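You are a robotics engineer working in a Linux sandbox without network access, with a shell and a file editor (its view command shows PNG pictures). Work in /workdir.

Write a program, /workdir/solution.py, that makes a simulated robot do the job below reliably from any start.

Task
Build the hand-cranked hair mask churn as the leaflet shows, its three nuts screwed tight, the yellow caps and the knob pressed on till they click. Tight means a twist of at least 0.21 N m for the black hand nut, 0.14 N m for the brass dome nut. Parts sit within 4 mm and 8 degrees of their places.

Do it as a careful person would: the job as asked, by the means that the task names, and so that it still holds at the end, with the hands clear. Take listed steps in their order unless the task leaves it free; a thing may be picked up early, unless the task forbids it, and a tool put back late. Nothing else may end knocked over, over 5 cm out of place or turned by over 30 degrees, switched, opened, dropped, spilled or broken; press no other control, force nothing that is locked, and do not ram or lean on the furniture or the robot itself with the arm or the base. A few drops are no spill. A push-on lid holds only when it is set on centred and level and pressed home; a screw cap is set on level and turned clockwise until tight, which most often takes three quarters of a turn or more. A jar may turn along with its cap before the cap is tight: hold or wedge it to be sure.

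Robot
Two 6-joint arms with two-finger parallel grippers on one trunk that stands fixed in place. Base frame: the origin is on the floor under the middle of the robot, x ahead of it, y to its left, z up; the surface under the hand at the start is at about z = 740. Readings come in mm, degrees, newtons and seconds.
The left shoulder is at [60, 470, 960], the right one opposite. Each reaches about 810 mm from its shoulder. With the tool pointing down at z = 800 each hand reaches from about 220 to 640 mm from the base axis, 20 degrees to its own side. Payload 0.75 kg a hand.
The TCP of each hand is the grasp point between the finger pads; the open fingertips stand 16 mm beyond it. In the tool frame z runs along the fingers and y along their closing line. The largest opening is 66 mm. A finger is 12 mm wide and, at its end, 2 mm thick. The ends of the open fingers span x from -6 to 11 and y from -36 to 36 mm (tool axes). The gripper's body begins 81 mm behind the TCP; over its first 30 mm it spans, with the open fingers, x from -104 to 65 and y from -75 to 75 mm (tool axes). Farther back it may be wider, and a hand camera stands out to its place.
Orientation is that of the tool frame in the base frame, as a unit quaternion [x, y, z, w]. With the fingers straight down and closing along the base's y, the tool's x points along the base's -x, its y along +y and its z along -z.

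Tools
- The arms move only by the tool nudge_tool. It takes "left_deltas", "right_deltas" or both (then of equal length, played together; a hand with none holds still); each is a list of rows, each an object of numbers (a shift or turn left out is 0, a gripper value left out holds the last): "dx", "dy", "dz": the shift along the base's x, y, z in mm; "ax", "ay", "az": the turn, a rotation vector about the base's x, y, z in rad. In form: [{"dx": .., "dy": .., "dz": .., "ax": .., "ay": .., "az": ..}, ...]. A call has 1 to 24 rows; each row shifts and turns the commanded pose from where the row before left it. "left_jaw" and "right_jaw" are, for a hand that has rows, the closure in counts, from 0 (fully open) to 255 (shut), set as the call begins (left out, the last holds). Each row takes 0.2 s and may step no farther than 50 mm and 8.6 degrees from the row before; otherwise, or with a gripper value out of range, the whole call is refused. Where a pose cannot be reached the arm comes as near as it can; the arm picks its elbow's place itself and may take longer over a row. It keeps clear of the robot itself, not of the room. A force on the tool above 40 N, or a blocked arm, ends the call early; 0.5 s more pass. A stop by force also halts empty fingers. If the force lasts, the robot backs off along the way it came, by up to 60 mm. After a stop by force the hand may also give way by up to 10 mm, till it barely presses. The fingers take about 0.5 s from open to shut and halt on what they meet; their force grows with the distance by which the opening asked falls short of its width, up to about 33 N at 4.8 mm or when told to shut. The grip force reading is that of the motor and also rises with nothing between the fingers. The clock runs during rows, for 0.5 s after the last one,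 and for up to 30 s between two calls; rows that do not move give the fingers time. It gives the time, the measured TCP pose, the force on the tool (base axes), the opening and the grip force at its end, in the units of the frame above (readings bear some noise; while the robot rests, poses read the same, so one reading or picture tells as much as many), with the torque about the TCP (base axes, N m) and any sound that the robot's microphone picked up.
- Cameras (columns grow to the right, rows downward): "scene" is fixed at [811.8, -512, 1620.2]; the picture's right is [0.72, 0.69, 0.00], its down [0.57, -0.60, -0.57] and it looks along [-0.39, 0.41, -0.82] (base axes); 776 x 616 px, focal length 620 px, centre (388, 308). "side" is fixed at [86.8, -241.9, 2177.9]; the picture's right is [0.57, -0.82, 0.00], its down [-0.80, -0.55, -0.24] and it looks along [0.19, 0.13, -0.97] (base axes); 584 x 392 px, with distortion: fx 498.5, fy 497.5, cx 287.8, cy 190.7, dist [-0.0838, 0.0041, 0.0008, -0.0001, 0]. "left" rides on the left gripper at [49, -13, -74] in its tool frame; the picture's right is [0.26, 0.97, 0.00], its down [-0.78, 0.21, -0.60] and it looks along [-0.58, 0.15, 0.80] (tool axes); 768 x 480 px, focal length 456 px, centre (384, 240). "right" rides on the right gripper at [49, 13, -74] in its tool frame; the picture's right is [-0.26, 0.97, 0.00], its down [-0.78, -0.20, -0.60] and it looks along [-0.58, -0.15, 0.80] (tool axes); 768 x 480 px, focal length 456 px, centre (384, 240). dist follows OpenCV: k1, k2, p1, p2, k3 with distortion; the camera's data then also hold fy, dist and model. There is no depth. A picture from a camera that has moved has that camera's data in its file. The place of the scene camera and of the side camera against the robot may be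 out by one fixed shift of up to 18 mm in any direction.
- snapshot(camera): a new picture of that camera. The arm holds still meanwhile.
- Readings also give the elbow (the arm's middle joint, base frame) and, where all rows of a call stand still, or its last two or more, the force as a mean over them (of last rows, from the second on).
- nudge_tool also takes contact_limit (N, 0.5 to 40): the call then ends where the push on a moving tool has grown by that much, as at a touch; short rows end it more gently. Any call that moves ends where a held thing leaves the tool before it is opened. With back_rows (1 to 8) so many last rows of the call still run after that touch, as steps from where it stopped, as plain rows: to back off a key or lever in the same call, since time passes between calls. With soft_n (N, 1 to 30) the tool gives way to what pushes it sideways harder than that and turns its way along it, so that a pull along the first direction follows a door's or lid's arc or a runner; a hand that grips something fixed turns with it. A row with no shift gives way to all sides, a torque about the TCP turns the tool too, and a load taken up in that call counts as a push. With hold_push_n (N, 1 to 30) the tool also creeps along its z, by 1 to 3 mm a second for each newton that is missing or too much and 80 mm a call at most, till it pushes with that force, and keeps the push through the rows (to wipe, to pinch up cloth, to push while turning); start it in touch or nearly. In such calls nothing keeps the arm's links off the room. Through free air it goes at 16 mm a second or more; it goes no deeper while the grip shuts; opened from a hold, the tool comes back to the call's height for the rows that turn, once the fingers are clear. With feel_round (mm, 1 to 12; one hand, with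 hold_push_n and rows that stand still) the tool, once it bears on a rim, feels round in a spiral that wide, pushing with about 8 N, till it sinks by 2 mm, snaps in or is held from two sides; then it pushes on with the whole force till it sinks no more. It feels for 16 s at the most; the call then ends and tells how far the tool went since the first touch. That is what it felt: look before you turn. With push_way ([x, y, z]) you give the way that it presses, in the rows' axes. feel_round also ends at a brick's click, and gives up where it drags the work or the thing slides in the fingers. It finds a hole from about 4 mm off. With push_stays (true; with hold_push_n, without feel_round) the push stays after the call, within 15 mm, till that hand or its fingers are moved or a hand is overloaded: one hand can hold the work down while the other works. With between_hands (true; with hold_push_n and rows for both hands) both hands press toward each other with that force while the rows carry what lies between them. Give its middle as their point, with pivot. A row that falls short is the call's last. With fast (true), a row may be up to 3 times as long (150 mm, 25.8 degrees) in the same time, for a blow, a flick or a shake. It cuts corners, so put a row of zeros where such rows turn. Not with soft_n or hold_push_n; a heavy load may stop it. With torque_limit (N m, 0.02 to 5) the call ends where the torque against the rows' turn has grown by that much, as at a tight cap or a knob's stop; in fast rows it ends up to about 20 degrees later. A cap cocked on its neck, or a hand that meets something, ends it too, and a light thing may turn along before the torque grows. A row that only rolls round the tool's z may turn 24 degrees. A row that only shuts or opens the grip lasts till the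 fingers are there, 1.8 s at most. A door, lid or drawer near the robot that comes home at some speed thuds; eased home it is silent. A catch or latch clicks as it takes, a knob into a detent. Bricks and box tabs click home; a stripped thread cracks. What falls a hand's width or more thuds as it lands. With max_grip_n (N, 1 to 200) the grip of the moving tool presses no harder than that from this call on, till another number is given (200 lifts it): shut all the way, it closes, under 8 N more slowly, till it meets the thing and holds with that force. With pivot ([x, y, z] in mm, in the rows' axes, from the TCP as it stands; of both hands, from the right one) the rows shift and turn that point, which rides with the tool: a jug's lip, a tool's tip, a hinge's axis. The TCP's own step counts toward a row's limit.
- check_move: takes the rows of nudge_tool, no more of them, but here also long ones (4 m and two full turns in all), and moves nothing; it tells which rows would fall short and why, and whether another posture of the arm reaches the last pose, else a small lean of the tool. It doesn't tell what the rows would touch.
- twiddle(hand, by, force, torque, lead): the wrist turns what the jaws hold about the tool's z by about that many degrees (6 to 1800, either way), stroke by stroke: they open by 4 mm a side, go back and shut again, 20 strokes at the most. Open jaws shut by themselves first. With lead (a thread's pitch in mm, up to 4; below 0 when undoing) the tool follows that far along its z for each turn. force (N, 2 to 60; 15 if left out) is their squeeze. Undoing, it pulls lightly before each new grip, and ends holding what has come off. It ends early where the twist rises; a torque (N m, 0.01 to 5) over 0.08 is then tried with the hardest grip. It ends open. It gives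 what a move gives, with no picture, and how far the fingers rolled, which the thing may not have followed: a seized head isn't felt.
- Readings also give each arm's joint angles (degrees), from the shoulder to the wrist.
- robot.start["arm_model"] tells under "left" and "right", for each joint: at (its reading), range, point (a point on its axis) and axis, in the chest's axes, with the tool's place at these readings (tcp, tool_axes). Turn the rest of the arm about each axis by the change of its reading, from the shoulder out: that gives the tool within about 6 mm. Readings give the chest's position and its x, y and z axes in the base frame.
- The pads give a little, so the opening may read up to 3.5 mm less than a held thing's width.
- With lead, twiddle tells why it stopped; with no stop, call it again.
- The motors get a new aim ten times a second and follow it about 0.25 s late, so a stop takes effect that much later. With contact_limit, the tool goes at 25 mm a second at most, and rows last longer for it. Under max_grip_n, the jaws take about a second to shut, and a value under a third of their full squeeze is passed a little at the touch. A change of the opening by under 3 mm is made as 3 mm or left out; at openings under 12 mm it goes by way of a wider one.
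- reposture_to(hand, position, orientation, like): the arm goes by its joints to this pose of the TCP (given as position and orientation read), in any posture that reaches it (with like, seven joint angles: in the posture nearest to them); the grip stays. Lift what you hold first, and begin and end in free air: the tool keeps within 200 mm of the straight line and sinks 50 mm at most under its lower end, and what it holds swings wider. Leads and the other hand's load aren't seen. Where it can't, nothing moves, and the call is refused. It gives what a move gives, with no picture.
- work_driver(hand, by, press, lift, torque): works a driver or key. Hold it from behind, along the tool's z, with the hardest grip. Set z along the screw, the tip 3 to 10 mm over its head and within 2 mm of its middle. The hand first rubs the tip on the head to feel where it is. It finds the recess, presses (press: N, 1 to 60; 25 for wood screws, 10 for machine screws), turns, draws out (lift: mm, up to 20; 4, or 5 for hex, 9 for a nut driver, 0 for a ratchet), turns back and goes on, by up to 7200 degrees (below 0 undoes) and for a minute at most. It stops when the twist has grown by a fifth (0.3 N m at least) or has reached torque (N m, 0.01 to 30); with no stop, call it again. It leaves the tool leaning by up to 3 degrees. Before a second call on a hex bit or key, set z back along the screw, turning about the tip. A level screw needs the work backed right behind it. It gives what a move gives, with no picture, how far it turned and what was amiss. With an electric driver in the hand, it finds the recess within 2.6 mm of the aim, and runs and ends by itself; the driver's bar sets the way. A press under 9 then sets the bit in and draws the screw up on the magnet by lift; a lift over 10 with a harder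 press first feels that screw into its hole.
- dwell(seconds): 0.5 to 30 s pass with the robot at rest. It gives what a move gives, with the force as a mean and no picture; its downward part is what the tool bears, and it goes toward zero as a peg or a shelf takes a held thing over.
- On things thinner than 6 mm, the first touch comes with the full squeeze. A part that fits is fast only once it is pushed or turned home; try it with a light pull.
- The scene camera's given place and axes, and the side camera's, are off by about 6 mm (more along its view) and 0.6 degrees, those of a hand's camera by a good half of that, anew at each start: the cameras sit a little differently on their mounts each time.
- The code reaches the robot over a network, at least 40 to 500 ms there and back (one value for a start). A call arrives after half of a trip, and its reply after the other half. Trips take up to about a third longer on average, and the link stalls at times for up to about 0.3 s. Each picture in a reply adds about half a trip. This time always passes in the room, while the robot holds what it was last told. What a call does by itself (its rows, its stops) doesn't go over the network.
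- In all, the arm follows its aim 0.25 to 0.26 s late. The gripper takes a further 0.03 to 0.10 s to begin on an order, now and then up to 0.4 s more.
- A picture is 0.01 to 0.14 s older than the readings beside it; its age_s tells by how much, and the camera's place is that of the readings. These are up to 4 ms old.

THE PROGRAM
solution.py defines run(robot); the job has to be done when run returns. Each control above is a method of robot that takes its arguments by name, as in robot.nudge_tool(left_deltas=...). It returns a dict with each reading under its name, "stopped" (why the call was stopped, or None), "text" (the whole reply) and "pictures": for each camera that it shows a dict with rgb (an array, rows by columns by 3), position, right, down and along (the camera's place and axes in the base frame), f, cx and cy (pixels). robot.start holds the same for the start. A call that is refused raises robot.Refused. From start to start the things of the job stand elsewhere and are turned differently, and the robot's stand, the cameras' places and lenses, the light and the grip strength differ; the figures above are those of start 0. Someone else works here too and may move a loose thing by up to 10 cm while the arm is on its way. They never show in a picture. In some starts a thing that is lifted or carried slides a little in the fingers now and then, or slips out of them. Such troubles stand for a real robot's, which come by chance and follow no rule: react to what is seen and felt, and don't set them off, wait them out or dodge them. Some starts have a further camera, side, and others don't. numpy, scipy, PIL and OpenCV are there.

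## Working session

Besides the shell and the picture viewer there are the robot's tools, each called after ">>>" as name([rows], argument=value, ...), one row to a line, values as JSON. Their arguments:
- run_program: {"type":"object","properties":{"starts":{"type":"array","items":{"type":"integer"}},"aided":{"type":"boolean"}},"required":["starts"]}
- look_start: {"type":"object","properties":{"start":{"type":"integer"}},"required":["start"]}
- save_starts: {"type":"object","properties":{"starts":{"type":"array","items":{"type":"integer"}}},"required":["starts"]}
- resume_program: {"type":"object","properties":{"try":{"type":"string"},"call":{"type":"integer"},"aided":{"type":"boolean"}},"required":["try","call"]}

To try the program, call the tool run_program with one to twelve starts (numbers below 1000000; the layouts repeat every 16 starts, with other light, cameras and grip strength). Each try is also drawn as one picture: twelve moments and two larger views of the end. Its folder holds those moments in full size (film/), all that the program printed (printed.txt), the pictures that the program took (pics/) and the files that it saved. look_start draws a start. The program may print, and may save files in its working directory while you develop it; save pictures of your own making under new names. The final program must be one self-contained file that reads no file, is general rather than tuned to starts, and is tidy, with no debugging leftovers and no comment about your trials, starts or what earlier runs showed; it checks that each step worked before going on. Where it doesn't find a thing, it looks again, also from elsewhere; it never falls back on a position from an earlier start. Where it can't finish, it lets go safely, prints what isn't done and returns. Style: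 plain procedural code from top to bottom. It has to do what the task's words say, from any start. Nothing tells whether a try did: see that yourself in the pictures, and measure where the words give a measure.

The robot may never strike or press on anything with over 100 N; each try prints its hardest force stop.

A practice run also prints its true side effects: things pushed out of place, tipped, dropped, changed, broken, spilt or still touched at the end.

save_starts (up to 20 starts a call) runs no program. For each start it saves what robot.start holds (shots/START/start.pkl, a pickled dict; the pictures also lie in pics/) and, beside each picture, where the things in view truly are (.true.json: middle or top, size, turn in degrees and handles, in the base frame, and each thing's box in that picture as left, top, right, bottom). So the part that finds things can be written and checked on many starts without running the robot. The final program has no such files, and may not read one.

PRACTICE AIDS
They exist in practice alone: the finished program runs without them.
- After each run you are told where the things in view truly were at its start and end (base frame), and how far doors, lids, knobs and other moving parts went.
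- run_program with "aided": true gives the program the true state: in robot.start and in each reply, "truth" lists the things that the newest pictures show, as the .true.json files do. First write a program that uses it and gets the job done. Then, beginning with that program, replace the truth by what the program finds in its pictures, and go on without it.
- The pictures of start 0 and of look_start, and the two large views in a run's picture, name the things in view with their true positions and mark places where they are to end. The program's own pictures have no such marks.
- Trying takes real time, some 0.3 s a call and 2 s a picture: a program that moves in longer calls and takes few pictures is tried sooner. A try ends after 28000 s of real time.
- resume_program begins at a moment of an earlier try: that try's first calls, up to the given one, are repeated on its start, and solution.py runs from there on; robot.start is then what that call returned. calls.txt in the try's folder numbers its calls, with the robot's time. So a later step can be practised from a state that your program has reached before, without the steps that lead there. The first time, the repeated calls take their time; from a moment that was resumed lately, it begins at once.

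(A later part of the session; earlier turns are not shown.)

```bash
cd /workdir && cat src/s1*.py src/s2*.py src/s3*.py
```

```text
"""Builds the hand-cranked hair mask churn with two arms and their hand cameras.

Lengths are in mm, angles in radians unless a name says degrees. A pose is a 4x4 matrix. A part's frame has its origin in the
middle of its underside and z up; the frame of the base, whose x runs towards the ring, is also that of the whole churn.
"""
import cv2
import numpy as np
from scipy.spatial.transform import Rotation

DEG = np.pi / 180
UP = np.array([0., 0., 1.])
link = None


class Trouble(Exception):
    """A step did not work out."""


# ---------------------------------------------------------------- geometry

def rot(a, i, j):
    """The turn by one angle or many that takes axis i towards axis j."""
    R = np.zeros(np.shape(a) + (3, 3)) + np.eye(3)
    R[..., i, i] = R[..., j, j] = np.cos(a)
    R[..., j, i], R[..., i, j] = np.sin(a), -np.sin(a)
    return R


def rot_y(a):
    return rot(a, 2, 0)


def rot_z(a):
    return rot(a, 0, 1)


def turn(vector):
    return cv2.Rodrigues(np.array(vector, float))[0]


def turn_vector(R):
    return Rotation.from_matrix(R).as_rotvec()


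def pose(R, p):
    T = np.zeros(np.broadcast_shapes(np.shape(R)[:-2], np.shape(p)[:-1]) + (4, 4))
    T[..., :3, :3], T[..., :3, 3], T[..., 3, 3] = R, p, 1
    return T


def at(x, y, z, yaw=0.):
    return pose(rot_z(yaw), [x, y, z])


def inverse(T):
    return np.linalg.inv(T)


def apply(T, points):
    """One pose applied to points, or many poses to the same points."""
    shift = T[..., None, :3, 3] if np.ndim(points) == 2 else T[..., :3, 3]
    return np.asarray(points, float) @ np.swapaxes(T[..., :3, :3], -1, -2) + shift


def shifted(T, shift):
    return pose(T[..., :3, :3], T[..., :3, 3] + shift)


def twist(x, about):
    """The motion that shifts by x[:3] and turns by x[3:] about a point."""
    R = turn(x[3:])
    return pose(R, about + x[:3] - R @ about)


def untwist(motion, about):
    return np.r_[apply(motion, about) - about, turn_vector(motion[:3, :3])]


def norm(v):
    return np.linalg.norm(v, axis=-1)


def unit(v):
    return v / np.maximum(norm(v), 1e-9)[..., None]


def wrap(a, period=2 * np.pi):
    return (a + period / 2) % period - period / 2


def heading(T):
    return np.arctan2(T[1, 0] - T[0, 1], T[0, 0] + T[1, 1])


def lean(T):
    return np.arccos(np.clip(T[..., 2, 2], -1, 1))
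# ---------------------------------------------------------------- shapes

def circle(r, x=0., y=0.):
    a = np.linspace(0, 2 * np.pi, int(np.clip(6 * r, 24, 120)), endpoint=False)
    n = np.c_[np.cos(a), np.sin(a)]
    return dict(p=n * r + [x, y], n=n, centre=np.array([x, y]), r=r)


def polygon(corners, step=1.):
    corners = np.array(corners, float)
    p, n = [], []
    for a, b in zip(corners, np.roll(corners, -1, 0)):
        k = max(1, round(norm(b - a) / step))
        p.append(a + (np.arange(k)[:, None] + .5) / k * (b - a))
        n.append(np.tile(unit(b - a)[::-1] * [1, -1], (k, 1)))
    return dict(p=np.vstack(p), n=np.vstack(n), corners=corners)


def box(length, width, x=0., y=0., step=1., yaw=0.):
    corners = np.array([[-1, -1], [1, -1], [1, 1], [-1, 1]]) * [length / 2, width / 2]
    return polygon(corners @ rot_z(-yaw)[:2, :2] + [x, y], step)


def lobed(r, depth, lobes):
    a = np.arange(6 * lobes) * np.pi / 3 / lobes
    return polygon(np.c_[np.cos(a), np.sin(a)] * (r + depth * np.cos(lobes * a))[:, None], 3)


def toothed(teeth, flank):
    """The outline of a gear with a tooth on its x axis; flank lists radius and half width from root to tip."""
    tooth = np.vstack([np.array(flank) * [1, -1], flank[::-1]])
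    return polygon(np.vstack([tooth @ rot_z(-2 * np.pi * k / teeth)[:2, :2] for k in range(teeth)]), 2)


def arc_ended(r, width):
    a = np.linspace(-1, 1, 5) * np.arcsin(width / 2 / r)
    arc = r * np.c_[np.cos(a), np.sin(a)]
    return polygon(np.vstack([arc, -arc]), 1.5)


def solid(outline, z0, z1, holes=(), top=0., foot=0., steel=False):
    """An upright prism; top and foot round its edges off (None: that edge is not looked for)."""
    s = dict(outline=outline, z0=z0, z1=z1, holes=holes, top=top, foot=foot, steel=steel)
    if any('corners' in o for o in (outline, *holes)):
        low = outline['p'].min(0) - 3
        size = outline['p'].max(0) + 3 - low
        scale = min(6., 900 / size.max())
        mask = np.zeros((size * scale).astype(int)[::-1] + 1, np.uint8)
        for o in (outline, *holes):
            cv2.fillPoly(mask, [np.int32((o.get('corners', o['p']) - low) * scale * 16)], int(o is outline), shift=4)
        s.update(mask=cv2.erode(mask, np.ones((5, 5))), low=low, scale=scale)
    return s


def pin(r, z0, z1, x=0., chamfer=1.5):
    return [solid(circle(r, x), z0, z1 - chamfer, steel=True),
            solid(circle(r - chamfer, x), z1 - chamfer, z1, foot=None, steel=True)]


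def wire_loops(reach, z0, z1, r):
    ends = [((6, z0), (reach - 3, z0)), ((reach, z0 + 3), (reach, z1 - 3)), ((6, z1), (reach - 3, z1))]
    return [dict(rod=[rot_z(k * np.pi / 2) @ [x, 0, z] for x, z in pair], r=r, steel=True) for k in range(4) for pair in ends]


def kind(name, colour, solids, **facts):
    """A kind of part. It looks the same after a turn by period degrees (0: after any) and can rest at the tilts in rests."""
    skin = []
    for s in solids:
        if 'rod' in s:
            skin.append(np.linspace(*s['rod'], 6) * [1.1, 1.1, 1])
        else:
            rim = s['outline']['p'][::max(1, round(3 / np.median(norm(np.diff(s['outline']['p'], axis=0)))))]
            skin += [np.c_[rim, np.full(len(rim), z)] for z in np.linspace(s['z0'], s['z1'], int((s['z1'] - s['z0']) / 8) + 2)]
    skin = np.vstack(skin)
    middle = (skin.min(0) + skin.max(0)) / 2
    return dict(dict(count=1, period=0, rests=(0,), name=name, colour=colour, solids=solids, skin=skin, middle=middle, height=skin[:, 2].max(),
                     size=norm(skin - middle).max()), **facts)


def moved(part, motion):
    return dict(part, T=motion @ part['T'])


def middle(part):
    return apply(part['T'], part['middle'])


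KINDS = {k['name']: k for k in (
    kind('mat', 'mat', [solid(box(800, 320, step=5), -8, 0, top=2.5, foot=None)], period=180),
    kind('base', 'green', [solid(box(250, 130, step=3), 0, 18, top=5.3, foot=6.5), solid(circle(59.4, 25), 18, 22.8, [circle(54.7, 25)]),
                  *pin(4, 18, 120, 105), *pin(4, 18, 120, -105)], period=360),
    kind('pot', 'cream', [solid(circle(54), 0, 3.6, top=None, foot=2.4), solid(circle(51), 3.5, 3.7, foot=None),
                          solid(circle(54), 3.6, 66.6, [circle(51)], top=None, foot=None), solid(circle(54), 66.6, 69, [circle(51)]),
                          solid(circle(53.3), 69, 70, [circle(51.5)], foot=None)]),
    kind('bar', 'blue', [solid(arc_ended(49.5, 24), 0, 11), *pin(3, 11, 40, 20), *pin(3, 11, 40, -20)], period=180),
    kind('paddle', 'steel', [solid(circle(5.9), 0, 82), solid(box(7.5, 7.5), 82, 94.1), *pin(3.5, 94.1, 103, chamfer=1),
                    *wire_loops(16.35, 6.5, 48.4, 1.9)], count=2, period=90, rests=(0, 90)),
    kind('sleeve', 'black', [solid(circle(10), 0, 82, [circle(4.4)])], count=2, rests=(0, 90)),
    kind('bridge', 'green', [solid(box(240, 50, step=2), 0, 8, [circle(4.4, 105), circle(4.4, -105), circle(9.5, 5), circle(9.5, 45)]),
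                    *pin(4, 8, 71, -45)], period=360),
    kind('nut', 'black', [solid(circle(7.7), 0, 4, [circle(4.3)]), solid(lobed(14.5, .5, 8), 4, 15.9, [circle(4.3)], top=1.7, foot=1.25),
                 solid(circle(13.07), 15.9, 16, [circle(4.3)], foot=None)], count=2, period=45, rests=(0, 180)),
    kind('collar', 'steel', [solid(circle(12), 0, 8, [circle(4.4)])]),
    kind('bush', 'brass', [solid(circle(8.9), 0, 6.5, [circle(6.4)]), solid(circle(14), 6.5, 14.5, [circle(6.4)])], count=2,
         rests=(0, 54, 90, 180)),
    kind('gear', 'white', [solid(toothed(10, [(14.8, 2.46), (19.7, 2.7), (23.5, .83)]), 0, 12, [box(8.6, 8.6)])], count=2,
         period=180, teeth=10),
    kind('cap', 'yellow', [solid(circle(9), 0, 11, [circle(3.5)], top=None), solid(circle(9), 8, 14, top=2.2, foot=None)],
         count=2, rests=(0, 90, 180)),
    kind('big gear', 'red', [solid(toothed(15, [(24.85, 2.5), (29.8, 2.65), (33.5, .83)]), 0, 12), solid(circle(12), 12, 34),
                      solid(box(15.5, 15.5), 34, 44, [circle(4.4)])], period=360, teeth=15),
    kind('crank', 'steel', [solid(circle(15.9), 0, 10, [box(16.6, 16.6)]), solid(box(41, 17.5, 33.5), 0, 9.1, top=1),
                   *pin(4, 9.1, 26, 45)], period=360),
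    kind('knob', 'brown', [solid(circle(11), 0, 28, [circle(5)], top=None), solid(circle(11), 24, 32, top=3, foot=None)],
         rests=(0, 90, 180)),
    kind('dome nut', 'brass', [solid(circle(11.8), 0, 14, [circle(4.3)], top=None), solid(circle(11.8), 10, 17, top=2.7, foot=None)],
         rests=(0, 90, 180)))}
# ---------------------------------------------------------------- fitting shapes to pictures

def hidden(solids, P, eye):
    """Which of the points P the solids hide from the eye (all in their frame)."""
    D = eye - P
    D[np.abs(D) < 1e-9] = 1e-9
    out = np.zeros(len(P), bool)
    for s in solids:
        if 'rod' in s:
            continue
        ta = (s['z0'] + .15 + .7 * (s['foot'] or 0) - P[:, 2]) / D[:, 2]
        tb = (s['z1'] - .15 - .7 * (s['top'] or 0) - P[:, 2]) / D[:, 2]
        ta, tb = np.maximum(np.minimum(ta, tb), 0), np.minimum(np.maximum(ta, tb), 1)
        i = np.flatnonzero((tb > ta) & ~out)
        if not len(i):
            continue
        A, B = P[i, :2] + ta[i, None] * D[i, :2], P[i, :2] + tb[i, None] * D[i, :2]
        if 'mask' in s:
            Q = A[:, None] + np.linspace(0, 1, 11)[:, None] * (B - A)[:, None]
            Q = np.clip((Q - s['low']) * s['scale'] + .5, 0, np.array(s['mask'].shape[::-1]) - 1).astype(int)
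            out[i] = s['mask'][Q[..., 1], Q[..., 0]].any(1)
        else:
            A, B = A - s['outline']['centre'], B - s['outline']['centre']
            E = B - A
            t = np.clip(-(A * E).sum(1) / ((E * E).sum(1) + 1e-9), 0, 1)
            hit = norm(A + t[:, None] * E) < s['outline']['r'] - .15 - .3 * (s['top'] or 0)
            for hole in s['holes']:
                hit &= np.maximum(norm(A), norm(B)) > hole['r'] + .15
            out[i] = hit
    return out


def line_edge(a, b, outward):
    k = int(np.clip(norm(b - a) / 1.2, 1, 36))
    return np.c_[a + (np.arange(k)[:, None] + .5) / k * (b - a), np.tile(np.r_[unit(b - a), outward, 1], (k, 1))]


def rim_edge(outline, z, up, rounding, eye, side=1):
    """Edge points round the top (up = 1) or the underside (up = -1) of an outline, or of a hole (side = -1)."""
    p, n = outline['p'], outline['n'] * side
    rise = (eye[2] - z) * up
    a = np.arctan2(((p - eye[:2]) * n).sum(1) * np.sign(rise), abs(rise))
    zero = np.zeros(len(p))
    rows = np.c_[p - n * rounding * (1 - np.cos(a))[:, None], z - up * rounding * (1 - np.sin(a)),
                 -n[:, 1], n[:, 0], zero, n * np.cos(a)[:, None], up * np.sin(a), a > 0]
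    return rows[a > 0] if rounding else rows


def edges(solids, eye):
    """The edges seen from the eye, in rows: point, tangent, direction out of the material, is it a contour, solid's number."""
    found = []
    for number, s in enumerate(solids):
        rows = []
        if 'rod' in s:
            a, b = s['rod']
            side = unit(np.cross(b - a, eye - a)) * s['r']
            rows = [line_edge(a + d, b + d, d) for d in (side, -side)]
        else:
            o = s['outline']
            for z, up, rounding in ((s['z1'], 1, s['top']), (s['z0'], -1, s['foot'])):
                if rounding is not None:
                    rows.append(rim_edge(o, z, up, rounding, eye))
                    rows += [rim_edge(hole, z, up, 0, eye, -1) for hole in s['holes']]
            low, high = s['z0'] + (s['foot'] or 0), s['z1'] - (s['top'] or 0)
            if high - low > 2.5 and 'r' in o and norm(eye[:2] - o['centre']) > o['r']:
                d = eye[:2] - o['centre']
                for a in np.arctan2(d[1], d[0]) + np.array([-1, 1]) * np.arccos(o['r'] / norm(d)):
                    n = np.array([np.cos(a), np.sin(a), 0])
                    p = np.r_[o['centre'], 0] + o['r'] * n
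                    rows.append(line_edge(p + low * UP, p + high * UP, n))
            elif high - low > 2.5 and len(o.get('corners', ())) == 4 and not s['top']:
                rows += [line_edge(np.r_[c, low], np.r_[c, high], np.r_[c, 0]) for c in o['corners']]
        rows = np.vstack(rows or [np.zeros((0, 10))])
        found.append(np.c_[rows, np.full(len(rows), number)])
    found = np.vstack(found)
    return found[~hidden(solids, found[:, :3], eye)]


def project(view, points):
    Y = (points - view['T'][:3, 3]) @ view['T'][:3, :3]
    return Y[..., :2] / np.maximum(Y[..., 2:], 1) * view['f'] + view['centre']


def ray(view, pixel):
    d = (np.asarray(pixel) - view['centre']) / view['f']
    return np.concatenate([d, np.ones_like(d[..., :1])], -1) @ view['T'][:3, :3].T


def on_level(view, pixel, z):
    d, eye = ray(view, pixel), view['T'][:3, 3]
    return eye + d * (z - eye[2]) / np.minimum(d[..., 2:], -1e-3)


def in_picture(view, uv):
    height, width = view['free'].shape
    ok = (uv[:, 0] > 4) & (uv[:, 0] < width - 5) & (uv[:, 1] > 4) & (uv[:, 1] < height - 5)
    ok[ok] = view['free'][uv[ok, 1].astype(int), uv[ok, 0].astype(int)]
    return ok


def outline(view, part, others=()):
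    """The edge points of a part that show in a view, with their pixels and outward normals in the picture."""
    eye, T = view['T'][:3, 3], part['T']
    E = edges(part['solids'], apply(inverse(T), eye))
    W = apply(T, E[:, :3])
    uv = project(view, W)
    ok = in_picture(view, uv) & ((W - eye) @ view['T'][:3, 2] > 20)
    sight = unit(W - eye)
    for other in others:
        near = ok & (norm(np.cross(sight, middle(other) - eye)) < other['size'])
        if near.any() and other['T'] is not T:
            back = inverse(other['T'])
            ok[near] = ~hidden(other['solids'], apply(back, W[near]), apply(back, eye))
    E, W, uv = E[ok], W[ok], uv[ok]
    n = unit(project(view, W + .1 * E[:, 3:6] @ T[:3, :3].T) - uv)[:, ::-1] * [1, -1]
    n[((project(view, W + .1 * E[:, 6:9] @ T[:3, :3].T) - uv) * n).sum(1) < 0] *= -1
    return dict(points=W, uv=uv, n=n, contour=E[:, 9] > 0, solid=E[:, 10].astype(int))


def profiles(image, uv, n, span):
    """The colours along each normal, from -span to span pixels."""
    Q = uv[:, None] + np.arange(-span, span + 1.)[:, None] * n[:, None]
    total = 0
    for side in (-1.5, 0, 1.5):
        R = (Q + side * (n[:, ::-1] * [1, -1])[:, None]).astype(np.float32)
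        total = total + cv2.remap(image, R[..., 0], R[..., 1], cv2.INTER_LINEAR, borderMode=cv2.BORDER_REPLICATE)
    return total / 3


def seek(view, line, reach):
    """For each edge point, the offset along its normal to the likeliest edge in the picture, and that edge's strength."""
    span = int(2 * reach) + 3
    colours = profiles(view['image'], line['uv'], line['n'], span)
    step = (colours[:, 2:] - colours[:, :-2]) / (2 * colours.mean(1, keepdims=True) + 16)
    grey = step.mean(2, keepdims=True)
    g = np.sqrt(grey[..., 0] ** 2 + 5 * ((step - grey) ** 2).sum(2))
    offsets = np.arange(2 - span, span - 1)
    middle = g[:, 1:-1]
    peak = (middle >= g[:, 2:]) & (middle > g[:, :-2])
    k = np.argmax(peak * middle ** 2 / (middle ** 2 + .06 ** 2) * np.exp(-.5 * (offsets / reach) ** 2), 1)
    i = np.arange(len(k))
    a, b, c = g[i, k], g[i, k + 1], g[i, k + 2]
    return offsets[k] + np.clip((a - c) / np.minimum(2 * (a - 2 * b + c), -1e-6), -.5, .5), peak[i, k] * b * b / (b * b + .03 ** 2)


def edge_maps(view):
    """How clearly the picture has an edge at each pixel, for eight directions of its normal."""
    if 'maps' not in view:
        mix = np.float32([[1 / 3, 1 / 3, 1 / 3], [1.6, -1.6, 0], [.9, .9, -1.8]])
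        image = cv2.transform(np.log(view['image'] + 8), mix)
        gx, gy = (cv2.Sobel(image, cv2.CV_32F, dx, 1 - dx, scale=1 / 8) for dx in (1, 0))
        xx, xy, yy = (gx * gx).sum(2), (gx * gy).sum(2), (gy * gy).sum(2)
        maps = [np.maximum(np.cos(a) * (xx - yy) + 2 * np.sin(a) * xy, 0) / (xx + yy + .03 ** 2) for a in np.arange(8) * np.pi / 4]
        view['maps'] = np.float16([cv2.GaussianBlur(np.float32(m), (0, 0), 1.2) * view['free'] for m in maps])
    return view['maps']


def sensitivity(view, line, about):
    """How far each edge point moves along its normal for a twist about a point."""
    R, n = view['T'][:3, :3], line['n']
    Y = (line['points'] - view['T'][:3, 3]) @ R
    pull = (np.c_[n, -(n * Y[:, :2]).sum(1) / Y[:, 2]] * view['f'] / Y[:, 2:]) @ R.T
    return np.c_[pull, np.cross(line['points'] - about, pull)]


def fit(views, parts, about, spread, others=(), start=np.eye(4), reaches=(4, 3, 2, 1.5, 1.2)):
    """Moves a rigid group of parts onto the edges in the views.

    spread holds the uncertainty of the parts' poses as a twist about a point. Gives the motion, the share of the edge points
    that lie on an edge, their number, and the information on the twist.
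    """
    prior = np.diag(np.asarray(spread, float) ** -2) if np.ndim(spread) == 1 else spread
    motion, share, count, information = start, 0., 0, np.zeros((6, 6))
    for reach in reaches:
        group = [moved(part, motion) for part in parts]
        centre = apply(motion, about)
        rows = []
        for view in views:
            for part in group:
                line = outline(view, part, [*group, *others])
                if len(line['uv']):
                    rows.append(np.c_[sensitivity(view, line, centre), np.transpose(seek(view, line, reach)), line['contour']])
        if not rows:
            return motion, 0., 0, information
        rows = np.vstack(rows)
        A, offset, strength, contour = rows[:, :6], rows[:, 6], rows[:, 7], rows[:, 8]
        so_far, x = untwist(motion, about), np.zeros(6)
        for _ in range(5):
            weight = strength * (1 + contour) / (1 + ((offset - A @ x) / (.5 * reach)) ** 2) ** 2 / (2 * reach ** 2)
            information = A.T @ (A * weight[:, None])
            x = np.linalg.solve(information + prior, A.T @ (weight * offset) - prior @ so_far)
        motion = twist(x, centre) @ motion
        share = np.average(strength * np.exp(-.5 * (offset - A @ x) ** 2), weights=1 + contour)
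        count = len(rows)
    return motion, share, count, information
```

```bash
cd /workdir && cat src/s4*.py src/s5*.py
```

```text
# ---------------------------------------------------------------- arms

SIDE = {'left': 1, 'right': -1}
SHOULDER = {hand: np.array([60, 470. * side, 960]) for hand, side in SIDE.items()}
UPPER_ARM, FOREARM, HAND = np.array([59.55, 0, 300]), 300., 199.8
DOWN = np.diag([-1., 1, -1])
RUN_UP = np.array([.3, .9, .5, .4, .4, .3]) * DEG
STIFFNESS = np.array([2, 5.3, 3.5, 1.2, 2.1, 1]) * 1000 / DEG
MOUNT = {hand: pose(rot_z(165.1 * DEG * side) @ rot_y(36.6 * DEG) @ rot_z(-90 * DEG), [48.7, -12.8 * side, -74.4])
         for hand, side in SIDE.items()}
FINGER = np.array([[8.42, 0, 15.37], [8.32, 1.5, 15.77], [-1.33, -.15, 15], [-.79, 1.5, 14],
                   [18.12, 6.5, -38.07], [19.32, 25.3, -38.77], [-19.67, 4.9, -35.83], [-13.19, 19, -40.95]])
KNUCKLE = np.array([[x, y, z] for x, z in ((19, -38), (28.5, -49), (31.5, -60), (-24, -45), (-24, -75), (20, -72)) for y in (5, 34)])
arms, things, sounds = {}, {}, []


def chain(hand, q):
    """The tool's pose as the robot reckons it from joint angles q, with a point on each joint's axis and the axes."""
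    waist = rot_z(q[0])
    upper = waist @ rot_y(q[1])
    fore = upper @ rot_y(q[2])
    rolled = fore @ rot_z(q[3])
    tool = rolled @ rot_y(q[4]) @ rot_z(q[5])
    elbow = SHOULDER[hand] + upper @ UPPER_ARM
    wrist = elbow + fore[:, 2] * FOREARM
    return (pose(tool, wrist + tool[:, 2] * HAND), np.array([SHOULDER[hand], SHOULDER[hand], elbow, wrist, wrist, wrist]),
            np.array([UP, waist[:, 1], waist[:, 1], fore[:, 2], rolled[:, 1], tool[:, 2]]))


def solve_chain(hand, T):
    """The joint angles for one pose or many, with the arm stretched out towards those that lie too far."""
    w = T[..., :3, 3] - T[..., :3, 2] * HAND - SHOULDER[hand]
    upper, crook = norm(UPPER_ARM), np.arctan2(UPPER_ARM[0], UPPER_ARM[2])
    bend = np.arccos(np.clip((norm(w) ** 2 - upper ** 2 - FOREARM ** 2) / (2 * upper * FOREARM), -1, 1))
    waist = np.arctan2(w[..., 1], w[..., 0])
    lift = np.arctan2(norm(w[..., :2]), w[..., 2]) - np.arctan2(FOREARM * np.sin(bend), upper + FOREARM * np.cos(bend)) - crook
    M = rot_y(-lift - bend - crook) @ rot_z(-waist) @ T[..., :3, :3]
    return np.stack([waist, lift, bend + crook, np.arctan2(M[..., 1, 2], M[..., 0, 2]), lean(M),
                     np.arctan2(M[..., 2, 1], -M[..., 2, 0])], -1)


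def set_errors(hand, errors):
    """An arm's error figures are six offsets of its joints' readings and a twist of its shoulder."""
    arms[hand].update(errors=errors, offsets=errors[:6], stand=twist(errors[6:], SHOULDER[hand]))


def tool_at(hand, q):
    """The tool's true pose at joint readings q."""
    return arms[hand]['stand'] @ chain(hand, q + arms[hand]['offsets'])[0]


def joints_for(hand, T):
    """The joint readings at which the tool truly is at T."""
    return solve_chain(hand, inverse(arms[hand]['stand']) @ T) - arms[hand]['offsets']


def note(reply):
    """Takes the readings of a reply in."""
    for hand, side in SIDE.items():
        read = chain(hand, np.delete(reply[hand + '_joint angles'], 2) * DEG * [-side, 1, 1, -side, 1, -side])[0]
        q = solve_chain(hand, shifted(read, (reply[hand + '_position'] - read[:3, 3]) / 2))
        arms[hand].update(q=q, T=tool_at(hand, q), width=reply[hand + '_width'], force=np.array(reply[hand + '_contact_force']))
    sounds.extend(line for line in reply['text'].splitlines() if line.startswith('heard'))
    return reply


def row(step):
    return dict(zip(('dx', 'dy', 'dz', 'ax', 'ay', 'az'), map(float, step)))


def send(rows, jaw=None, **options):
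    """Plays the rows of one hand or both and tells whether they were played to their end; notices when a held part is gone."""
    if jaw is not None:
        options.update({hand + '_jaw': int(np.clip(round(255 * (1 - jaw / 66)), 0, 255)) for hand in rows})
    for first in range(0, max(map(len, rows.values())), 24):
        try:
            reply = note(link.nudge_tool(**{hand + '_deltas': rows[hand][first:first + 24] for hand in rows}, **options))
        except link.Refused:
            return False
        for hand in rows:
            arm = arms[hand]
            if arm['held'] and (arm['width'] < 1 or 'left the tool' in (reply['stopped'] or '')):
                key = arm['held']
                arm.update(held=None, slack=np.zeros(6))
                things[key].update(T=held_pose(hand), lost=True)
                raise Trouble(f'the {key} has slipped out of the {hand} hand')
        if reply['stopped'] or 'out of reach' in reply['text']:
            return False
    return True


def held_pose(hand):
    return arms[hand]['T'] @ arms[hand]['grip']


def in_place(hand, rows, **options):
    """Plays rows that leave the aims of all joints but the last as they are."""
    arm = arms[hand]
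    aim = arm['q'] + arm['slack']
    through = send({hand: rows}, **options)
    arm['slack'] = np.r_[(aim - arm['q'])[:5], 0]
    return through


def set_jaw(hand, width, **options):
    in_place(hand, [row([0])], jaw=width, **options)


def friction(hand, q):
    """How far each joint trails its aim; at the shoulder that grows with the reach."""
    wrist = chain(hand, q)[1][3]
    return np.array([.15, .1 + .0016 * norm((wrist - SHOULDER[hand])[:2]), .42, .18, .25, .1]) * DEG


def aim_for(hand, q):
    """The pose that has to be commanded for the joints to sag to the readings q."""
    T, points, axes = chain(hand, q)
    levers = (np.cross(UP, apply(T, [0, 0, -100]) - points) * axes).sum(1)
    return chain(hand, q - levers * np.array([0, .65, .52, 2, 1.3, 0]) * DEG / 300)[0]


def rows_along(hand, path, pace):
    """The rows that lead an arm through a list of joint readings, each joint's aim ahead by what its friction takes."""
    q, slack = arms[hand]['q'], arms[hand]['slack']
    aim, lead, rows = aim_for(hand, q + slack), np.clip(slack / friction(hand, q), -1, 1), []
    for goal in path:
        travel = norm(tool_at(hand, goal)[:3, 3] - tool_at(hand, q)[:3, 3])
        count = int(max(travel / pace, np.abs((goal - q) * [1, 1, 1, 1, 1, .7]).sum() / (7.5 * DEG))) + 1
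        step = (goal - q) / count
        for _ in range(count):
            q, lead = q + step, np.clip(lead + step / (.08 * DEG), -1, 1)
            T = aim_for(hand, q + friction(hand, q) * lead)
            move = np.r_[T[:3, 3] - aim[:3, 3], turn_vector(T[:3, :3] @ aim[:3, :3].T)]
            pieces = int(max(norm(move[:3]) / 48, norm(move[3:]) / (8.4 * DEG))) + 1
            rows += [row(move / pieces)] * pieces
            aim = T
    return rows, friction(hand, q) * lead


def follow(paths, pace=30., rest=0, touching=False, may_stop=False, **options):
    """Leads one arm or both along paths of joint readings, and keeps track of how far their aims lie from where they are."""
    plans = {hand: rows_along(hand, path, pace) for hand, path in paths.items()}
    length = max(len(rows) for rows, _ in plans.values()) + rest
    through = send({hand: rows + [row([0])] * (length - len(rows)) for hand, (rows, _) in plans.items()}, **options)
    for hand, (_, lead) in plans.items():
        arms[hand]['slack'] = through * (lead + touching * (paths[hand][-1] - arms[hand]['q']))
    if not through and not may_stop:
        raise Trouble(f'the {" or ".join(paths)} hand was stopped on its way')
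    return through


def straight(hand, start, end, step=25.):
    """Joint angles along the straight way between two poses."""
    move = untwist(end @ inverse(start), start[:3, 3])
    count = int(max(norm(move[:3]) / step, norm(move[3:]) / (7 * DEG))) + 1
    return [joints_for(hand, twist(move * k / count, start[:3, 3]) @ start) for k in range(1, count + 1)]


def go(hand, T, **options):
    follow({hand: straight(hand, arms[hand]['T'], T)}, **options)


def nudge(hand, way, **options):
    go(hand, shifted(arms[hand]['T'], way), **options)


def roll(hand, to, pace=23, **options):
    """Turns the last joint alone to a reading, by pace degrees a row; tells whether it got there."""
    arm = arms[hand]
    angle = to - arm['q'][5]
    count = int(abs(angle) / (pace * DEG)) + 1
    step = aim_for(hand, arm['q'] + arm['slack'])[:3, 2] * angle / count
    return in_place(hand, [row([0, 0, 0, *step])] * count, **options)


def line_up(hand, T, way, points, within, run_up):
    """Brings the tool to T, with each joint's friction taken up in the sense in which it turns to go on along a way.

    It comes again, making up for the mean of its misses, while some points of the tool lie farther than within from their lines.
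    """
    arm, q = arms[hand], joints_for(hand, T)
    start = q - run_up * RUN_UP * np.sign(joints_for(hand, shifted(T, 10 * way)) - q)
    for count in range(1, 7):
        path = straight(hand, arm['T'], tool_at(hand, start)) + list(np.linspace(start, q, 4 * run_up + 1)) + [q]
        follow({hand: path}, pace=16)
        miss = apply(T, points) - apply(arm['T'], points)
        if norm(np.cross(miss, way)).max() < within and np.abs(miss @ way).max() < 3:
            break
        arm['slack'] = arm['slack'] + (1 - 1 / count) * (q - arm['q'])


def bear(hand, T, force):
    """Aims the tool at T, and beyond by as much as its joints give under a straight downward push with that force."""
    q = joints_for(hand, T)
    read, points, axes = chain(hand, q)
    torques = (np.cross(apply(read, [0, 0, 12]) - points, -force * UP) * axes).sum(1)
    follow({hand: [q + torques / STIFFNESS]}, pace=5, rest=3, touching=True, may_stop=True)


def finger_corners(corners, width):
    return [(corners + [0, width / 2, 0]) * [1, side, 1] for side in (-1, 1)]


def look(hand):
    return make_view(hand, link.snapshot(camera=hand)['pictures'][hand])


def make_view(hand, picture):
    arm = arms[hand]
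    view = dict(image=cv2.GaussianBlur(np.float32(picture['rgb']), (0, 0), .8), f=picture['f'], hand=hand, q=arm['q'],
                centre=np.array([picture['cx'] - .5, picture['cy'] - .5]), tool=arm['T'], T=arm['T'] @ arm['mount'])
    mask_fingers(view, arm['width'])
    return view


def mask_fingers(view, width):
    """Marks the pixels of a view that the fingers leave free."""
    covered = np.zeros(view['image'].shape[:2], np.uint8)
    for corners in finger_corners(FINGER, width) + finger_corners(KNUCKLE, width):
        cv2.fillConvexPoly(covered, cv2.convexHull(np.int32(project(view, apply(view['tool'], corners)))), 1)
    view['free'] = cv2.dilate(covered, np.ones((9, 9))) == 0


def measure_mount(hand, views):
    """Finds where the camera sits on the hand from the outlines of the open fingers."""
    image = np.max([view['image'] for view in views], 0)
    view = dict(image=image, f=views[0]['f'], centre=views[0]['centre'], T=MOUNT[hand], free=np.ones(image.shape[:2], bool))
    spread, t = np.array([2.5, 2.5, 2.5, .005, .005, .005]), np.linspace(.03, .97, 24)[:, None]
    for reach in (14, 10, 7, 5, 3, 2, 1.5, 1.5):
        parts = []
        for corners in finger_corners(FINGER, 66):
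            uv = project(view, corners)
            hull = cv2.convexHull(np.float32(uv), returnPoints=False)[:, 0]
            for a, b in zip(hull, np.roll(hull, -1)):
                if min(a, b) < 4:
                    points = (corners[a] + t * (corners[b] - corners[a]))[::1 if norm(uv[b] - uv[a]) > 20 else 8]
                    parts.append(np.c_[points, np.tile(unit(uv[b] - uv[a])[::-1] * [1, -1], (len(points), 1))])
        parts = np.vstack(parts)
        parts = parts[in_picture(view, project(view, parts[:, :3])) & (parts[:, 2] > -22)]
        line = dict(points=parts[:, :3], uv=project(view, parts[:, :3]), n=parts[:, 3:])
        span = int(2 * reach) + 2
        grey = profiles(image, line['uv'], line['n'], span).mean(2)
        rise = np.maximum(grey[:, 2:] - grey[:, :-2], 0) ** 3 / (grey[:, :-2] + 8) + 1e-9
        offset = rise @ np.arange(1 - span, span) / rise.sum(1)
        eye = view['T'][:3, 3]
        A, so_far, x = -sensitivity(view, line, eye), untwist(view['T'] @ inverse(MOUNT[hand]), MOUNT[hand][:3, 3]), np.zeros(6)
        for _ in range(5):
            weight = 1 / (1 + ((offset - A @ x) / (.5 * reach)) ** 2)
            x = np.linalg.solve(A.T @ (A * weight[:, None]) + np.diag(spread ** -2), A.T @ (weight * offset) - so_far / spread ** 2)
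        view['T'] = twist(x, eye) @ view['T']
    arms[hand]['mount'] = view['T']
    return np.median(np.abs(offset - A @ x))


def start_arms():
    for hand in SIDE:
        arms[hand] = dict(mount=MOUNT[hand], slack=np.zeros(6), cast=np.zeros(2), held=None)
        set_errors(hand, np.zeros(12))
    note(link.start)
# ---------------------------------------------------------------- calibrating the arms

TABLE, MAT = 740., 748.
FLAT = np.array([30, 30, .05, .0005, .0005, .1])
ERROR_SPREAD = np.r_[np.array([.7, .5, .5, 2.2, 1.5, 2.5]) * DEG, 4, 2.5, 1.7, .005, .006, .003]
VIEW_SPREAD = np.array([.4, .4, .4, .001, .001, .001])


def aim_view(view, residue=np.zeros(6)):
    """Sets a view's pose from its joint readings and the arm's present error figures."""
    view['tool'] = tool_at(view['hand'], view['q'])
    T = view['tool'] @ arms[view['hand']]['mount']
    view['T'] = twist(residue, T[:3, 3]) @ T


def calibrate(views, parts, reaches):
    """Adjusts the arms' error figures and the places of flat-standing parts till the outlines lie on the edges in all views."""
    first_view = 24 + 6 * len(parts)
    spread = np.concatenate([ERROR_SPREAD] * 2 + [FLAT] * len(parts) + [VIEW_SPREAD] * len(views))
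    x = np.r_[arms['left']['errors'], arms['right']['errors'], np.zeros(len(spread) - 24)]
    for reach in reaches:
        H, g = np.diag(spread ** -2), -x / spread ** 2
        for j, view in enumerate(views):
            hand, eye = view['hand'], view['T'][:3, 3]
            _, points, axes = chain(hand, view['q'] + arms[hand]['offsets'])
            points, axes = np.vstack([points, [SHOULDER[hand]] * 3]), np.vstack([axes, np.eye(3)])
            carry = np.insert(np.c_[np.cross(axes, eye - points), axes], [6] * 3, np.eye(3, 6), 0).T
            for i, part in enumerate(parts):
                line = outline(view, part, parts)
                if len(line['uv']) > 10:
                    offset, strength = seek(view, line, reach)
                    by_camera = -sensitivity(view, line, eye)
                    A = np.c_[by_camera @ carry, sensitivity(view, line, part['T'][:3, 3]), by_camera]
                    weight = strength * (1 + line['contour']) / (1 + (offset / reach) ** 2) ** 2 / (2 * reach ** 2)
                    k = np.r_[np.arange(12) + 12 * (hand == 'right'), np.arange(6) + 24 + 6 * i, np.arange(6) + first_view + 6 * j]
                    H[np.ix_(k, k)] += A.T @ (A * weight[:, None])
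                    g[k] += A.T @ (weight * offset)
        step = np.linalg.solve(H, g)
        x += step
        set_errors('left', x[:12].copy())
        set_errors('right', x[12:24].copy())
        for part, change in zip(parts, step[24:].reshape(-1, 6)):
            part['T'] = twist(change, part['T'][:3, 3]) @ part['T']
        for view, residue in zip(views, x[first_view:].reshape(-1, 6)):
            aim_view(view, residue)
            view['residue'] = residue
```

```bash
cd /workdir && cat src/s8*.py
```

```text
# ---------------------------------------------------------------- looking round

# Points to look at, for the left hand and mirrored for the right, each with the tool's yaw in degrees.
SURVEY = ((330, 430, 15), (330, 270, 15), (330, 100, 15), (450, 20, -20), (500, 0, 100), (560, 120, 50), (570, 280, 15),
          (570, 440, 15), (440, 360, -50), (430, 230, 110))


def views_of(hand, sights, distance, least=0):
    views = []
    for point, yaw in sights:
        T = sighting(hand, point, yaw, distance, least)
        if T is not None:
            travel(hand, T, jaw=66)
            views.append(look(hand))
    return views


def table_sights(hand, yaw_by=0):
    return [(np.array([x, y * SIDE[hand], MAT]), yaw + yaw_by) for x, y, yaw in SURVEY]


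def survey():
    """Looks the table over with both hands, calibrates them and finds the parts."""
    views = []
    for hand in SIDE:
        park(hand)
    for hand in SIDE:
        own = views_of(hand, table_sights(hand), 320)
        park(hand)
        measure_mount(hand, own)
        for view in own:
            aim_view(view)
            mask_fingers(view, 66)
        measure_cast(hand, own)
        views += own
    things['mat'] = find_mat(views)
    for names in (('base', 'bridge'), ('pot', 'bar', 'big gear', 'sleeve'), ('knob', 'bush', 'cap', 'dome nut', 'nut', 'gear')):
        find_all(views, names)
        calibrate(views, [part for part in things.values() if lean(part['T']) < DEG], (6, 5, 4, 3, 2, 2, 1.5))
    find_all(views, ('crank', 'paddle', 'collar'))
    for hand, arm in arms.items():
        arm['T'] = tool_at(hand, arm['q'])
    for key in [name + ' 2' * k for name, part in KINDS.items() for k in range(part['count'])]:
        if key not in things:
            search(key, things['mat']['T'][:3, 3])
    things['base']['seat'] = np.eye(4)


def rounds_of_views(point):
    """Ever more views: first round a point, then of the whole table, then of the whole table from other sides."""
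    ring = [(point + [x, y, 0], yaw) for x, y, yaw in ((0, 0, 15), (-70, 0, 60), (0, 70, -30), (70, 0, 40), (0, -70, 0))]
    views = []
    for sights in ([ring, ring], map(table_sights, SIDE), [table_sights(hand, 35) for hand in SIDE]):
        for hand, own in zip(SIDE, sights):
            views += views_of(hand, [sight for sight in own if sight[0][1] * SIDE[hand] > -110], 290)
            park(hand)
        yield views


def search(key, near):
    """Finds a loose part anew; one that was placed on the churn and shows nowhere else is taken to be there still."""
    part = KINDS[key.removesuffix(' 2')]
    for views in rounds_of_views(np.r_[near[:2], MAT]):
        found = find(views, part, apart(key))
        if found and found[0]['score'] > .42:
            things[key] = found[0]
            return
    if things.get(key, {}).get('placed'):
        things[key]['lost'] = False
        return
    raise Trouble(f'the {key} is nowhere to be seen')


def search_churn():
    """Finds the base anew, with all that is built on it."""
    T, loose = things['base']['T'], [part for key, part in things.items() if key not in built()]
    for views in rounds_of_views(T[:3, 3]):
        for guess in find(views, KINDS['base'], loose, within=norm(GRID - T[:2, 3]) < 150):
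            start = at(*guess['T'][:2, 3], MAT, heading(T) + wrap(heading(guess['T']) - heading(T), np.pi)) @ inverse(T)
            motion, share, _, _ = fit(best_views(views, middle(guess), 4), [things[key] for key in built()], T[:3, 3],
                                      [5, 5, .5, .002, .002, .05], loose, start, (12, *CLOSE))
            if share > .4:
                move_churn(motion)
                things['base']['lost'] = False
                return
    raise Trouble('the churn is nowhere to be seen')


# ---------------------------------------------------------------- handling

CLOSE = (9, 7, 5, 3, 2, 1.5)
# How far the parts that are free to move in their seats may have shifted and turned there.
PLAY = {'bar': [1.5, 1.5, .1, .003, .003, .04], 'paddle': [1, 1, .1, .012, .012, .05], 'gear': [.7, .7, .1, .01, .01, .07],
        'cap': [.7, .7, .1, .01, .01, .01], 'big gear': [.4, .4, .1, .01, .01, .07], 'crank': [.6, .6, .4, .025, .025, .06],
        'knob': [1.5, 1.5, 1, .03, .03, .01]}


def built():
    return [key for key, part in things.items() if part.get('seat') is not None]


def seated(key, seat):
    """The pose of a part in the middle of a seat, turned as it is. The crank's arm weighs it down to one side."""
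    place = things['base']['T'] @ seat
    sag = 0 if key != 'crank' else 3 if 'dome nut' in built() else 7
    droop = twist(np.array([0, 0, 0, 0, sag * DEG, 0]), np.array([12, 0, 0]))
    return place @ at(0, 0, 0, heading(inverse(place) @ things[key]['T'])) @ droop


def snap(key):
    things[key]['T'] = seated(key, things[key]['seat'])


def move_churn(motion):
    for key, part in things.items():
        if key in built() or part.get('placed'):
            things[key] = moved(part, motion)


def check_churn(view, again=False):
    """Fits the firm parts of the churn, as one, to a view; again means that a view from close by was fitted just before."""
    T = things['base']['T']
    if not again:
        move_churn(at(*T[:2, 3], MAT, heading(T)) @ inverse(T))
    firm = [key for key in built() if things[key]['name'] not in PLAY]
    tries = [([.5, .5, .5, .001, .001, .002], CLOSE[2:])] if again else [([1.5, 1.5, 1.2, .003, .003, .007], CLOSE),
                                                                         ([7, 7, 1.2, .003, .003, .04], (30, 22, 16, 12, *CLOSE))]
    for spread, reaches in tries:
        motion, share, count, _ = fit([view], [things[key] for key in firm], view['tool'][:3, 3], spread,
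                                      [part for key, part in things.items() if key not in firm], reaches=reaches)
        if count > 25 and share > .42:
            move_churn(motion)
            return True
    return False


def need_churn(view):
    if not check_churn(view):
        things['base']['lost'] = True
        raise Trouble('the churn is not where it was')


def check_part(views, key, spread, lifts=(0,), spins=()):
    """Fits one part to close views, also trying it higher up by lifts and turned by spins; tells whether it is about where it was."""
    part, others = things[key], apart(key)
    guesses = [part] + [glide(views, moved(part, at(0, 0, lift)), others, 2 * spread[0])[1] for lift in lifts]
    guesses += [dict(part, T=part['T'] @ at(0, 0, 0, spin * DEG)) for spin in spins]
    fits = [refined(views, guess, others, spread, CLOSE) for guess in guesses]
    best = max(fits, key=lambda guess: guess['share'] + .03 * (guess is fits[0]))
    if best['share'] > .35:
        things[key] = best
    return best['share'] > .35


def check_play(view, key):
    """Fits a built part to a view if it is free to move in its seat; the crank may have swung round far."""
    name = things[key]['name']
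    if name == 'crank':
        snap(key)
    if name in PLAY:
        check_part([view], key, PLAY[name], spins=range(-36, 37, 6) if name == 'crank' else ())


def check_ends(key):
    """Looks from close by, and from several sides, which end of a cap-like part has the hole."""
    point, reversal = middle(things[key]), 0
    hand = 'left' if point[1] > 0 else 'right'
    park(other(hand))
    for yaw in (15, 75, -45, 135):
        for view in views_of(hand, [(point, yaw)] * (abs(reversal) < .12), 170):
            if check_part([view], key, [3, 3, .7, .05, .05, .05]):
                reversal += wrong_way_round([view], things[key], apart(key))
    things[key] = dict(turned_over(things[key]) if reversal > 0 else things[key], unsure=False)


def check_grip(view):
    """Fits the held part to a view of its hand; it may have slid down between the pads, swung or spun."""
    arm = arms[view['hand']]
    part, own, pads = things[arm['held']], [dict(view, T=arm['mount'])], np.array([3., 0, 10])
    down, axis = -view['tool'][2, :3] * [1, 0, 1], arm['grip'][:3, 2]
    spins = (-.2, -.1, 0, .1, .2) if part['period'] else (0,)
    slips = [(slide, 0, 0) for slide in np.arange(-3, min(25, part['height']), 3)]
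    slips += [(slide, swing, spin) for slide in (-2, 3) for swing in np.linspace(-.3, .3, 7) for spin in spins]
    motion, share, count, _ = fit(own, [dict(part, T=arm['grip'])], pads, [1.5, .5, 1.2, .01, .02, .03], reaches=CLOSE[1:])
    best = share * count / (count + 10), motion @ arm['grip']
    for slide, swing, spin in slips:
        grip = twist(np.r_[slide * down, spin * axis + [0, swing, 0]], pads) @ arm['grip']
        motion, share, count, _ = fit(own, [dict(part, T=grip)], pads, [3, .5, 2.5, .01, .05, .06], reaches=(18, 13, *CLOSE))
        best = max(best, (share * count / (count + 10) - .045 - .004 * abs(slide), motion @ grip), key=lambda guess: guess[0])
    motion, share, _, _ = fit(own, [dict(part, T=best[1])], pads, [1, .5, 1, .01, .015, .02], reaches=CLOSE[2:])
    if share > .4:
        arm['grip'] = motion @ best[1]
    part['T'] = view['tool'] @ arm['grip']
    return share > .4


def close_in(hand, T, width):
    """Brings the fingers, opened to a width, down round what is to be gripped with the tool at T."""
    if norm((T - arms[hand]['T'])[:3, 3]) > 12:
        travel(hand, shifted(T, UP * 22), jaw=width)
    line_up(hand, shifted(T, UP * 9), -UP, np.zeros(3), 1.8, 1)
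    nudge(hand, UP * (T[2, 3] - arms[hand]['T'][2, 3]), pace=4)


def pick(key, hand, grasp):
    arm, part = arms[hand], things[key]
    park(other(hand))
    failed_grips.append(part['T'] @ grasp)
    travel(hand, vantage(hand, part['T'] @ grasp, middle(part), part['size']), jaw=66)
    give = .01 + .04 * (lean(part['T']) > DEG)
    view = look(hand)
    part['lost'] = True
    if not check_part([view], key, [3, 3, .7, give, give, .05]):
        raise Trouble(f'the {key} is not where it was')
    if wrong_way_round([view], things[key], apart(key)) > .08:
        things[key] = dict(turned_over(things[key]), lost=False)
        raise Trouble(f'the {key} lies the other way round')
    close_in(hand, things[key]['T'] @ grasp, opening(part['name']))
    set_jaw(hand, 0, max_grip_n=200)
    if abs(arm['width'] + 1 - HOLDS[part['name']][0][4]) > 3.2:
        raise Trouble(f'the {key} is not between the fingers')
    grip = inverse(arm['T']) @ things[key]['T']
    arm.update(held=key, grip=shifted(grip, [0, -apply(grip, grasp[:3, 3])[1], 0]))
    things[key].update(lost=False, home=things[key]['T'])
    failed_grips.pop()
    nudge(hand, UP * 40, pace=8)


def approach(goal):
    """The side from which a part comes to a goal: along its own axis if that is upright, else from above."""
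    return goal[:3, 2] if lean(goal) < 20 * DEG else UP


def height(hand, goal):
    """How far the held part is above a goal."""
    return (held_pose(hand) - goal)[:3, 3] @ approach(goal)


def fitting_points(part):
    """The points of a part that have to meet their goal."""
    return np.array([(-105, 0, 0), (105, 0, 0)] if part['name'] == 'bridge' else [(0, 0, 0)])


def aside(hand, goal):
    points = fitting_points(things[arms[hand]['held']])
    return norm(np.cross(apply(held_pose(hand), points) - apply(goal, points), approach(goal))).max()


def lower(hand, goal, level):
    """Lowers the held part to a level above its goal, step by step while it follows; tells whether it got there."""
    start = arms[hand]['T']
    top = aimed = height(hand, goal)
    while (before := height(hand, goal)) > level + 1.5 and aside(hand, goal) < 6:
        aimed = min(aimed - 2.5, max(level, before - 10))
        go(hand, shifted(start, approach(goal) * (aimed - top)), pace=3.5, rest=1, touching=True)
        if height(hand, goal) > max(aimed + 5, before - 1.5):
            break
    return height(hand, goal) < level + 2.5 and aside(hand, goal) < 6


def hover(hand, goal, level):
    """Lines the held part up at a level above its goal."""
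    grip = arms[hand]['grip']
    points = apply(grip, fitting_points(things[arms[hand]['held']]))
    line_up(hand, shifted(goal, level * approach(goal)) @ inverse(grip), -approach(goal), points, .9, 2)


def let_go(hand):
    """Eases the push off and opens the fingers a little."""
    arm = arms[hand]
    nudge(hand, np.zeros(3))
    for _ in range(5):
        if arm['force'][2] > 6:
            send({hand: [row([0, 0, (arm['force'][2] - 3) / 2.2])]})
    key, arm['held'] = arm['held'], None
    things[key]['T'] = held_pose(hand)
    set_jaw(hand, opening(things[key]['name']))


def free_spots(part, R, hands):
    """The pose, turned by R, in which a part is best set down, handy for some hands and with room round it; none if there is no room."""
    H = heights([other for other in things.values() if other is not part])
    level = (H == floor(MAP)) & on_table(MAP)
    room = np.maximum(*(cv2.distanceTransform(np.uint8(level & (H == z)), cv2.DIST_L2, 3) for z in (MAT, TABLE))) * MAP_CELL
    roomy = room > norm((part['skin'] - part['middle']) @ R[:2].T).max() + 5
    if part['name'] == 'bridge' or not roomy.any():
        return []
    around = cv2.distanceTransform(np.uint8(H <= MAT + 1), cv2.DIST_L2, 3) * MAP_CELL
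    remote = np.max([norm(MAP - SHOULDER[hand][:2]) for hand in hands], 0)
    cost = (np.maximum(np.abs(remote - 420), 40) + np.maximum(310 - MAP[..., 0], 0) - 1.5 * np.minimum(around, 45) +
            .05 * norm(MAP - middle(part)[:2]) + (H == TABLE) * (15 if R[2, 2] > .5 else 150))
    return [settled(part, R, MAP[roomy][cost[roomy].argmin()])['T']]


def set_down(hand, goal):
    """Stands the held part on the table."""
    key = arms[hand]['held']
    travel(hand, shifted(goal, 25 * UP) @ inverse(arms[hand]['grip']))
    check_grip(look(hand))
    hover(hand, goal, 9)
    lower(hand, goal, -1)
    let_go(hand)
    things[key] = settled(things[key], goal[:3, :3], middle(things[key]))


def halts(part, T):
    """The poses in which a part that lies at T may be laid down on its way: upright, or on its side if it is not upright yet.

    The bridge can only be turned round on its ribs.
    """
    if part['name'] == 'bridge':
        return [turned(T, 180)[1:]]
    ways = [rot_z(yaw * DEG) for yaw in range(0, part['period'] or 90, 90)]
    if lean(T) > 40 * DEG and 90 in part['rests']:
        ways += [rot_z(yaw * DEG) @ rot_y(90 * DEG) @ rot_z(45 * DEG) for yaw in range(0, 360, 90)]
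    return [turned(spot, 360 if part['period'] > 45 else part['period'])
            for hands in (SIDE, ['left' if T[1, 3] > 0 else 'right']) for R in ways for spot in free_spots(part, R, hands)]


def plan_fetch(key, start, goals, rise, tilts, most=2):
    """The cheapest way to take a part from start to one of some goals, with at most so many halts: its cost and its legs."""
    direct = plan_grip(key, start, goals, rise, tilts)
    best = direct[0], [direct]
    if most and direct[0] > 6:
        firsts = sorted((plan_grip(key, start, halt, 30) for halt in halts(things[key], start)), key=lambda leg: leg[0])
        for further in range(most):
            for first in firsts:
                if first[0] + 4 + 12 * further < best[0]:
                    cost, legs = plan_fetch(key, first[3], goals, rise, tilts, further)
                    best = min(best, (first[0] + 3 + cost, [first, *legs]), key=lambda plan: plan[0])
    return best
```

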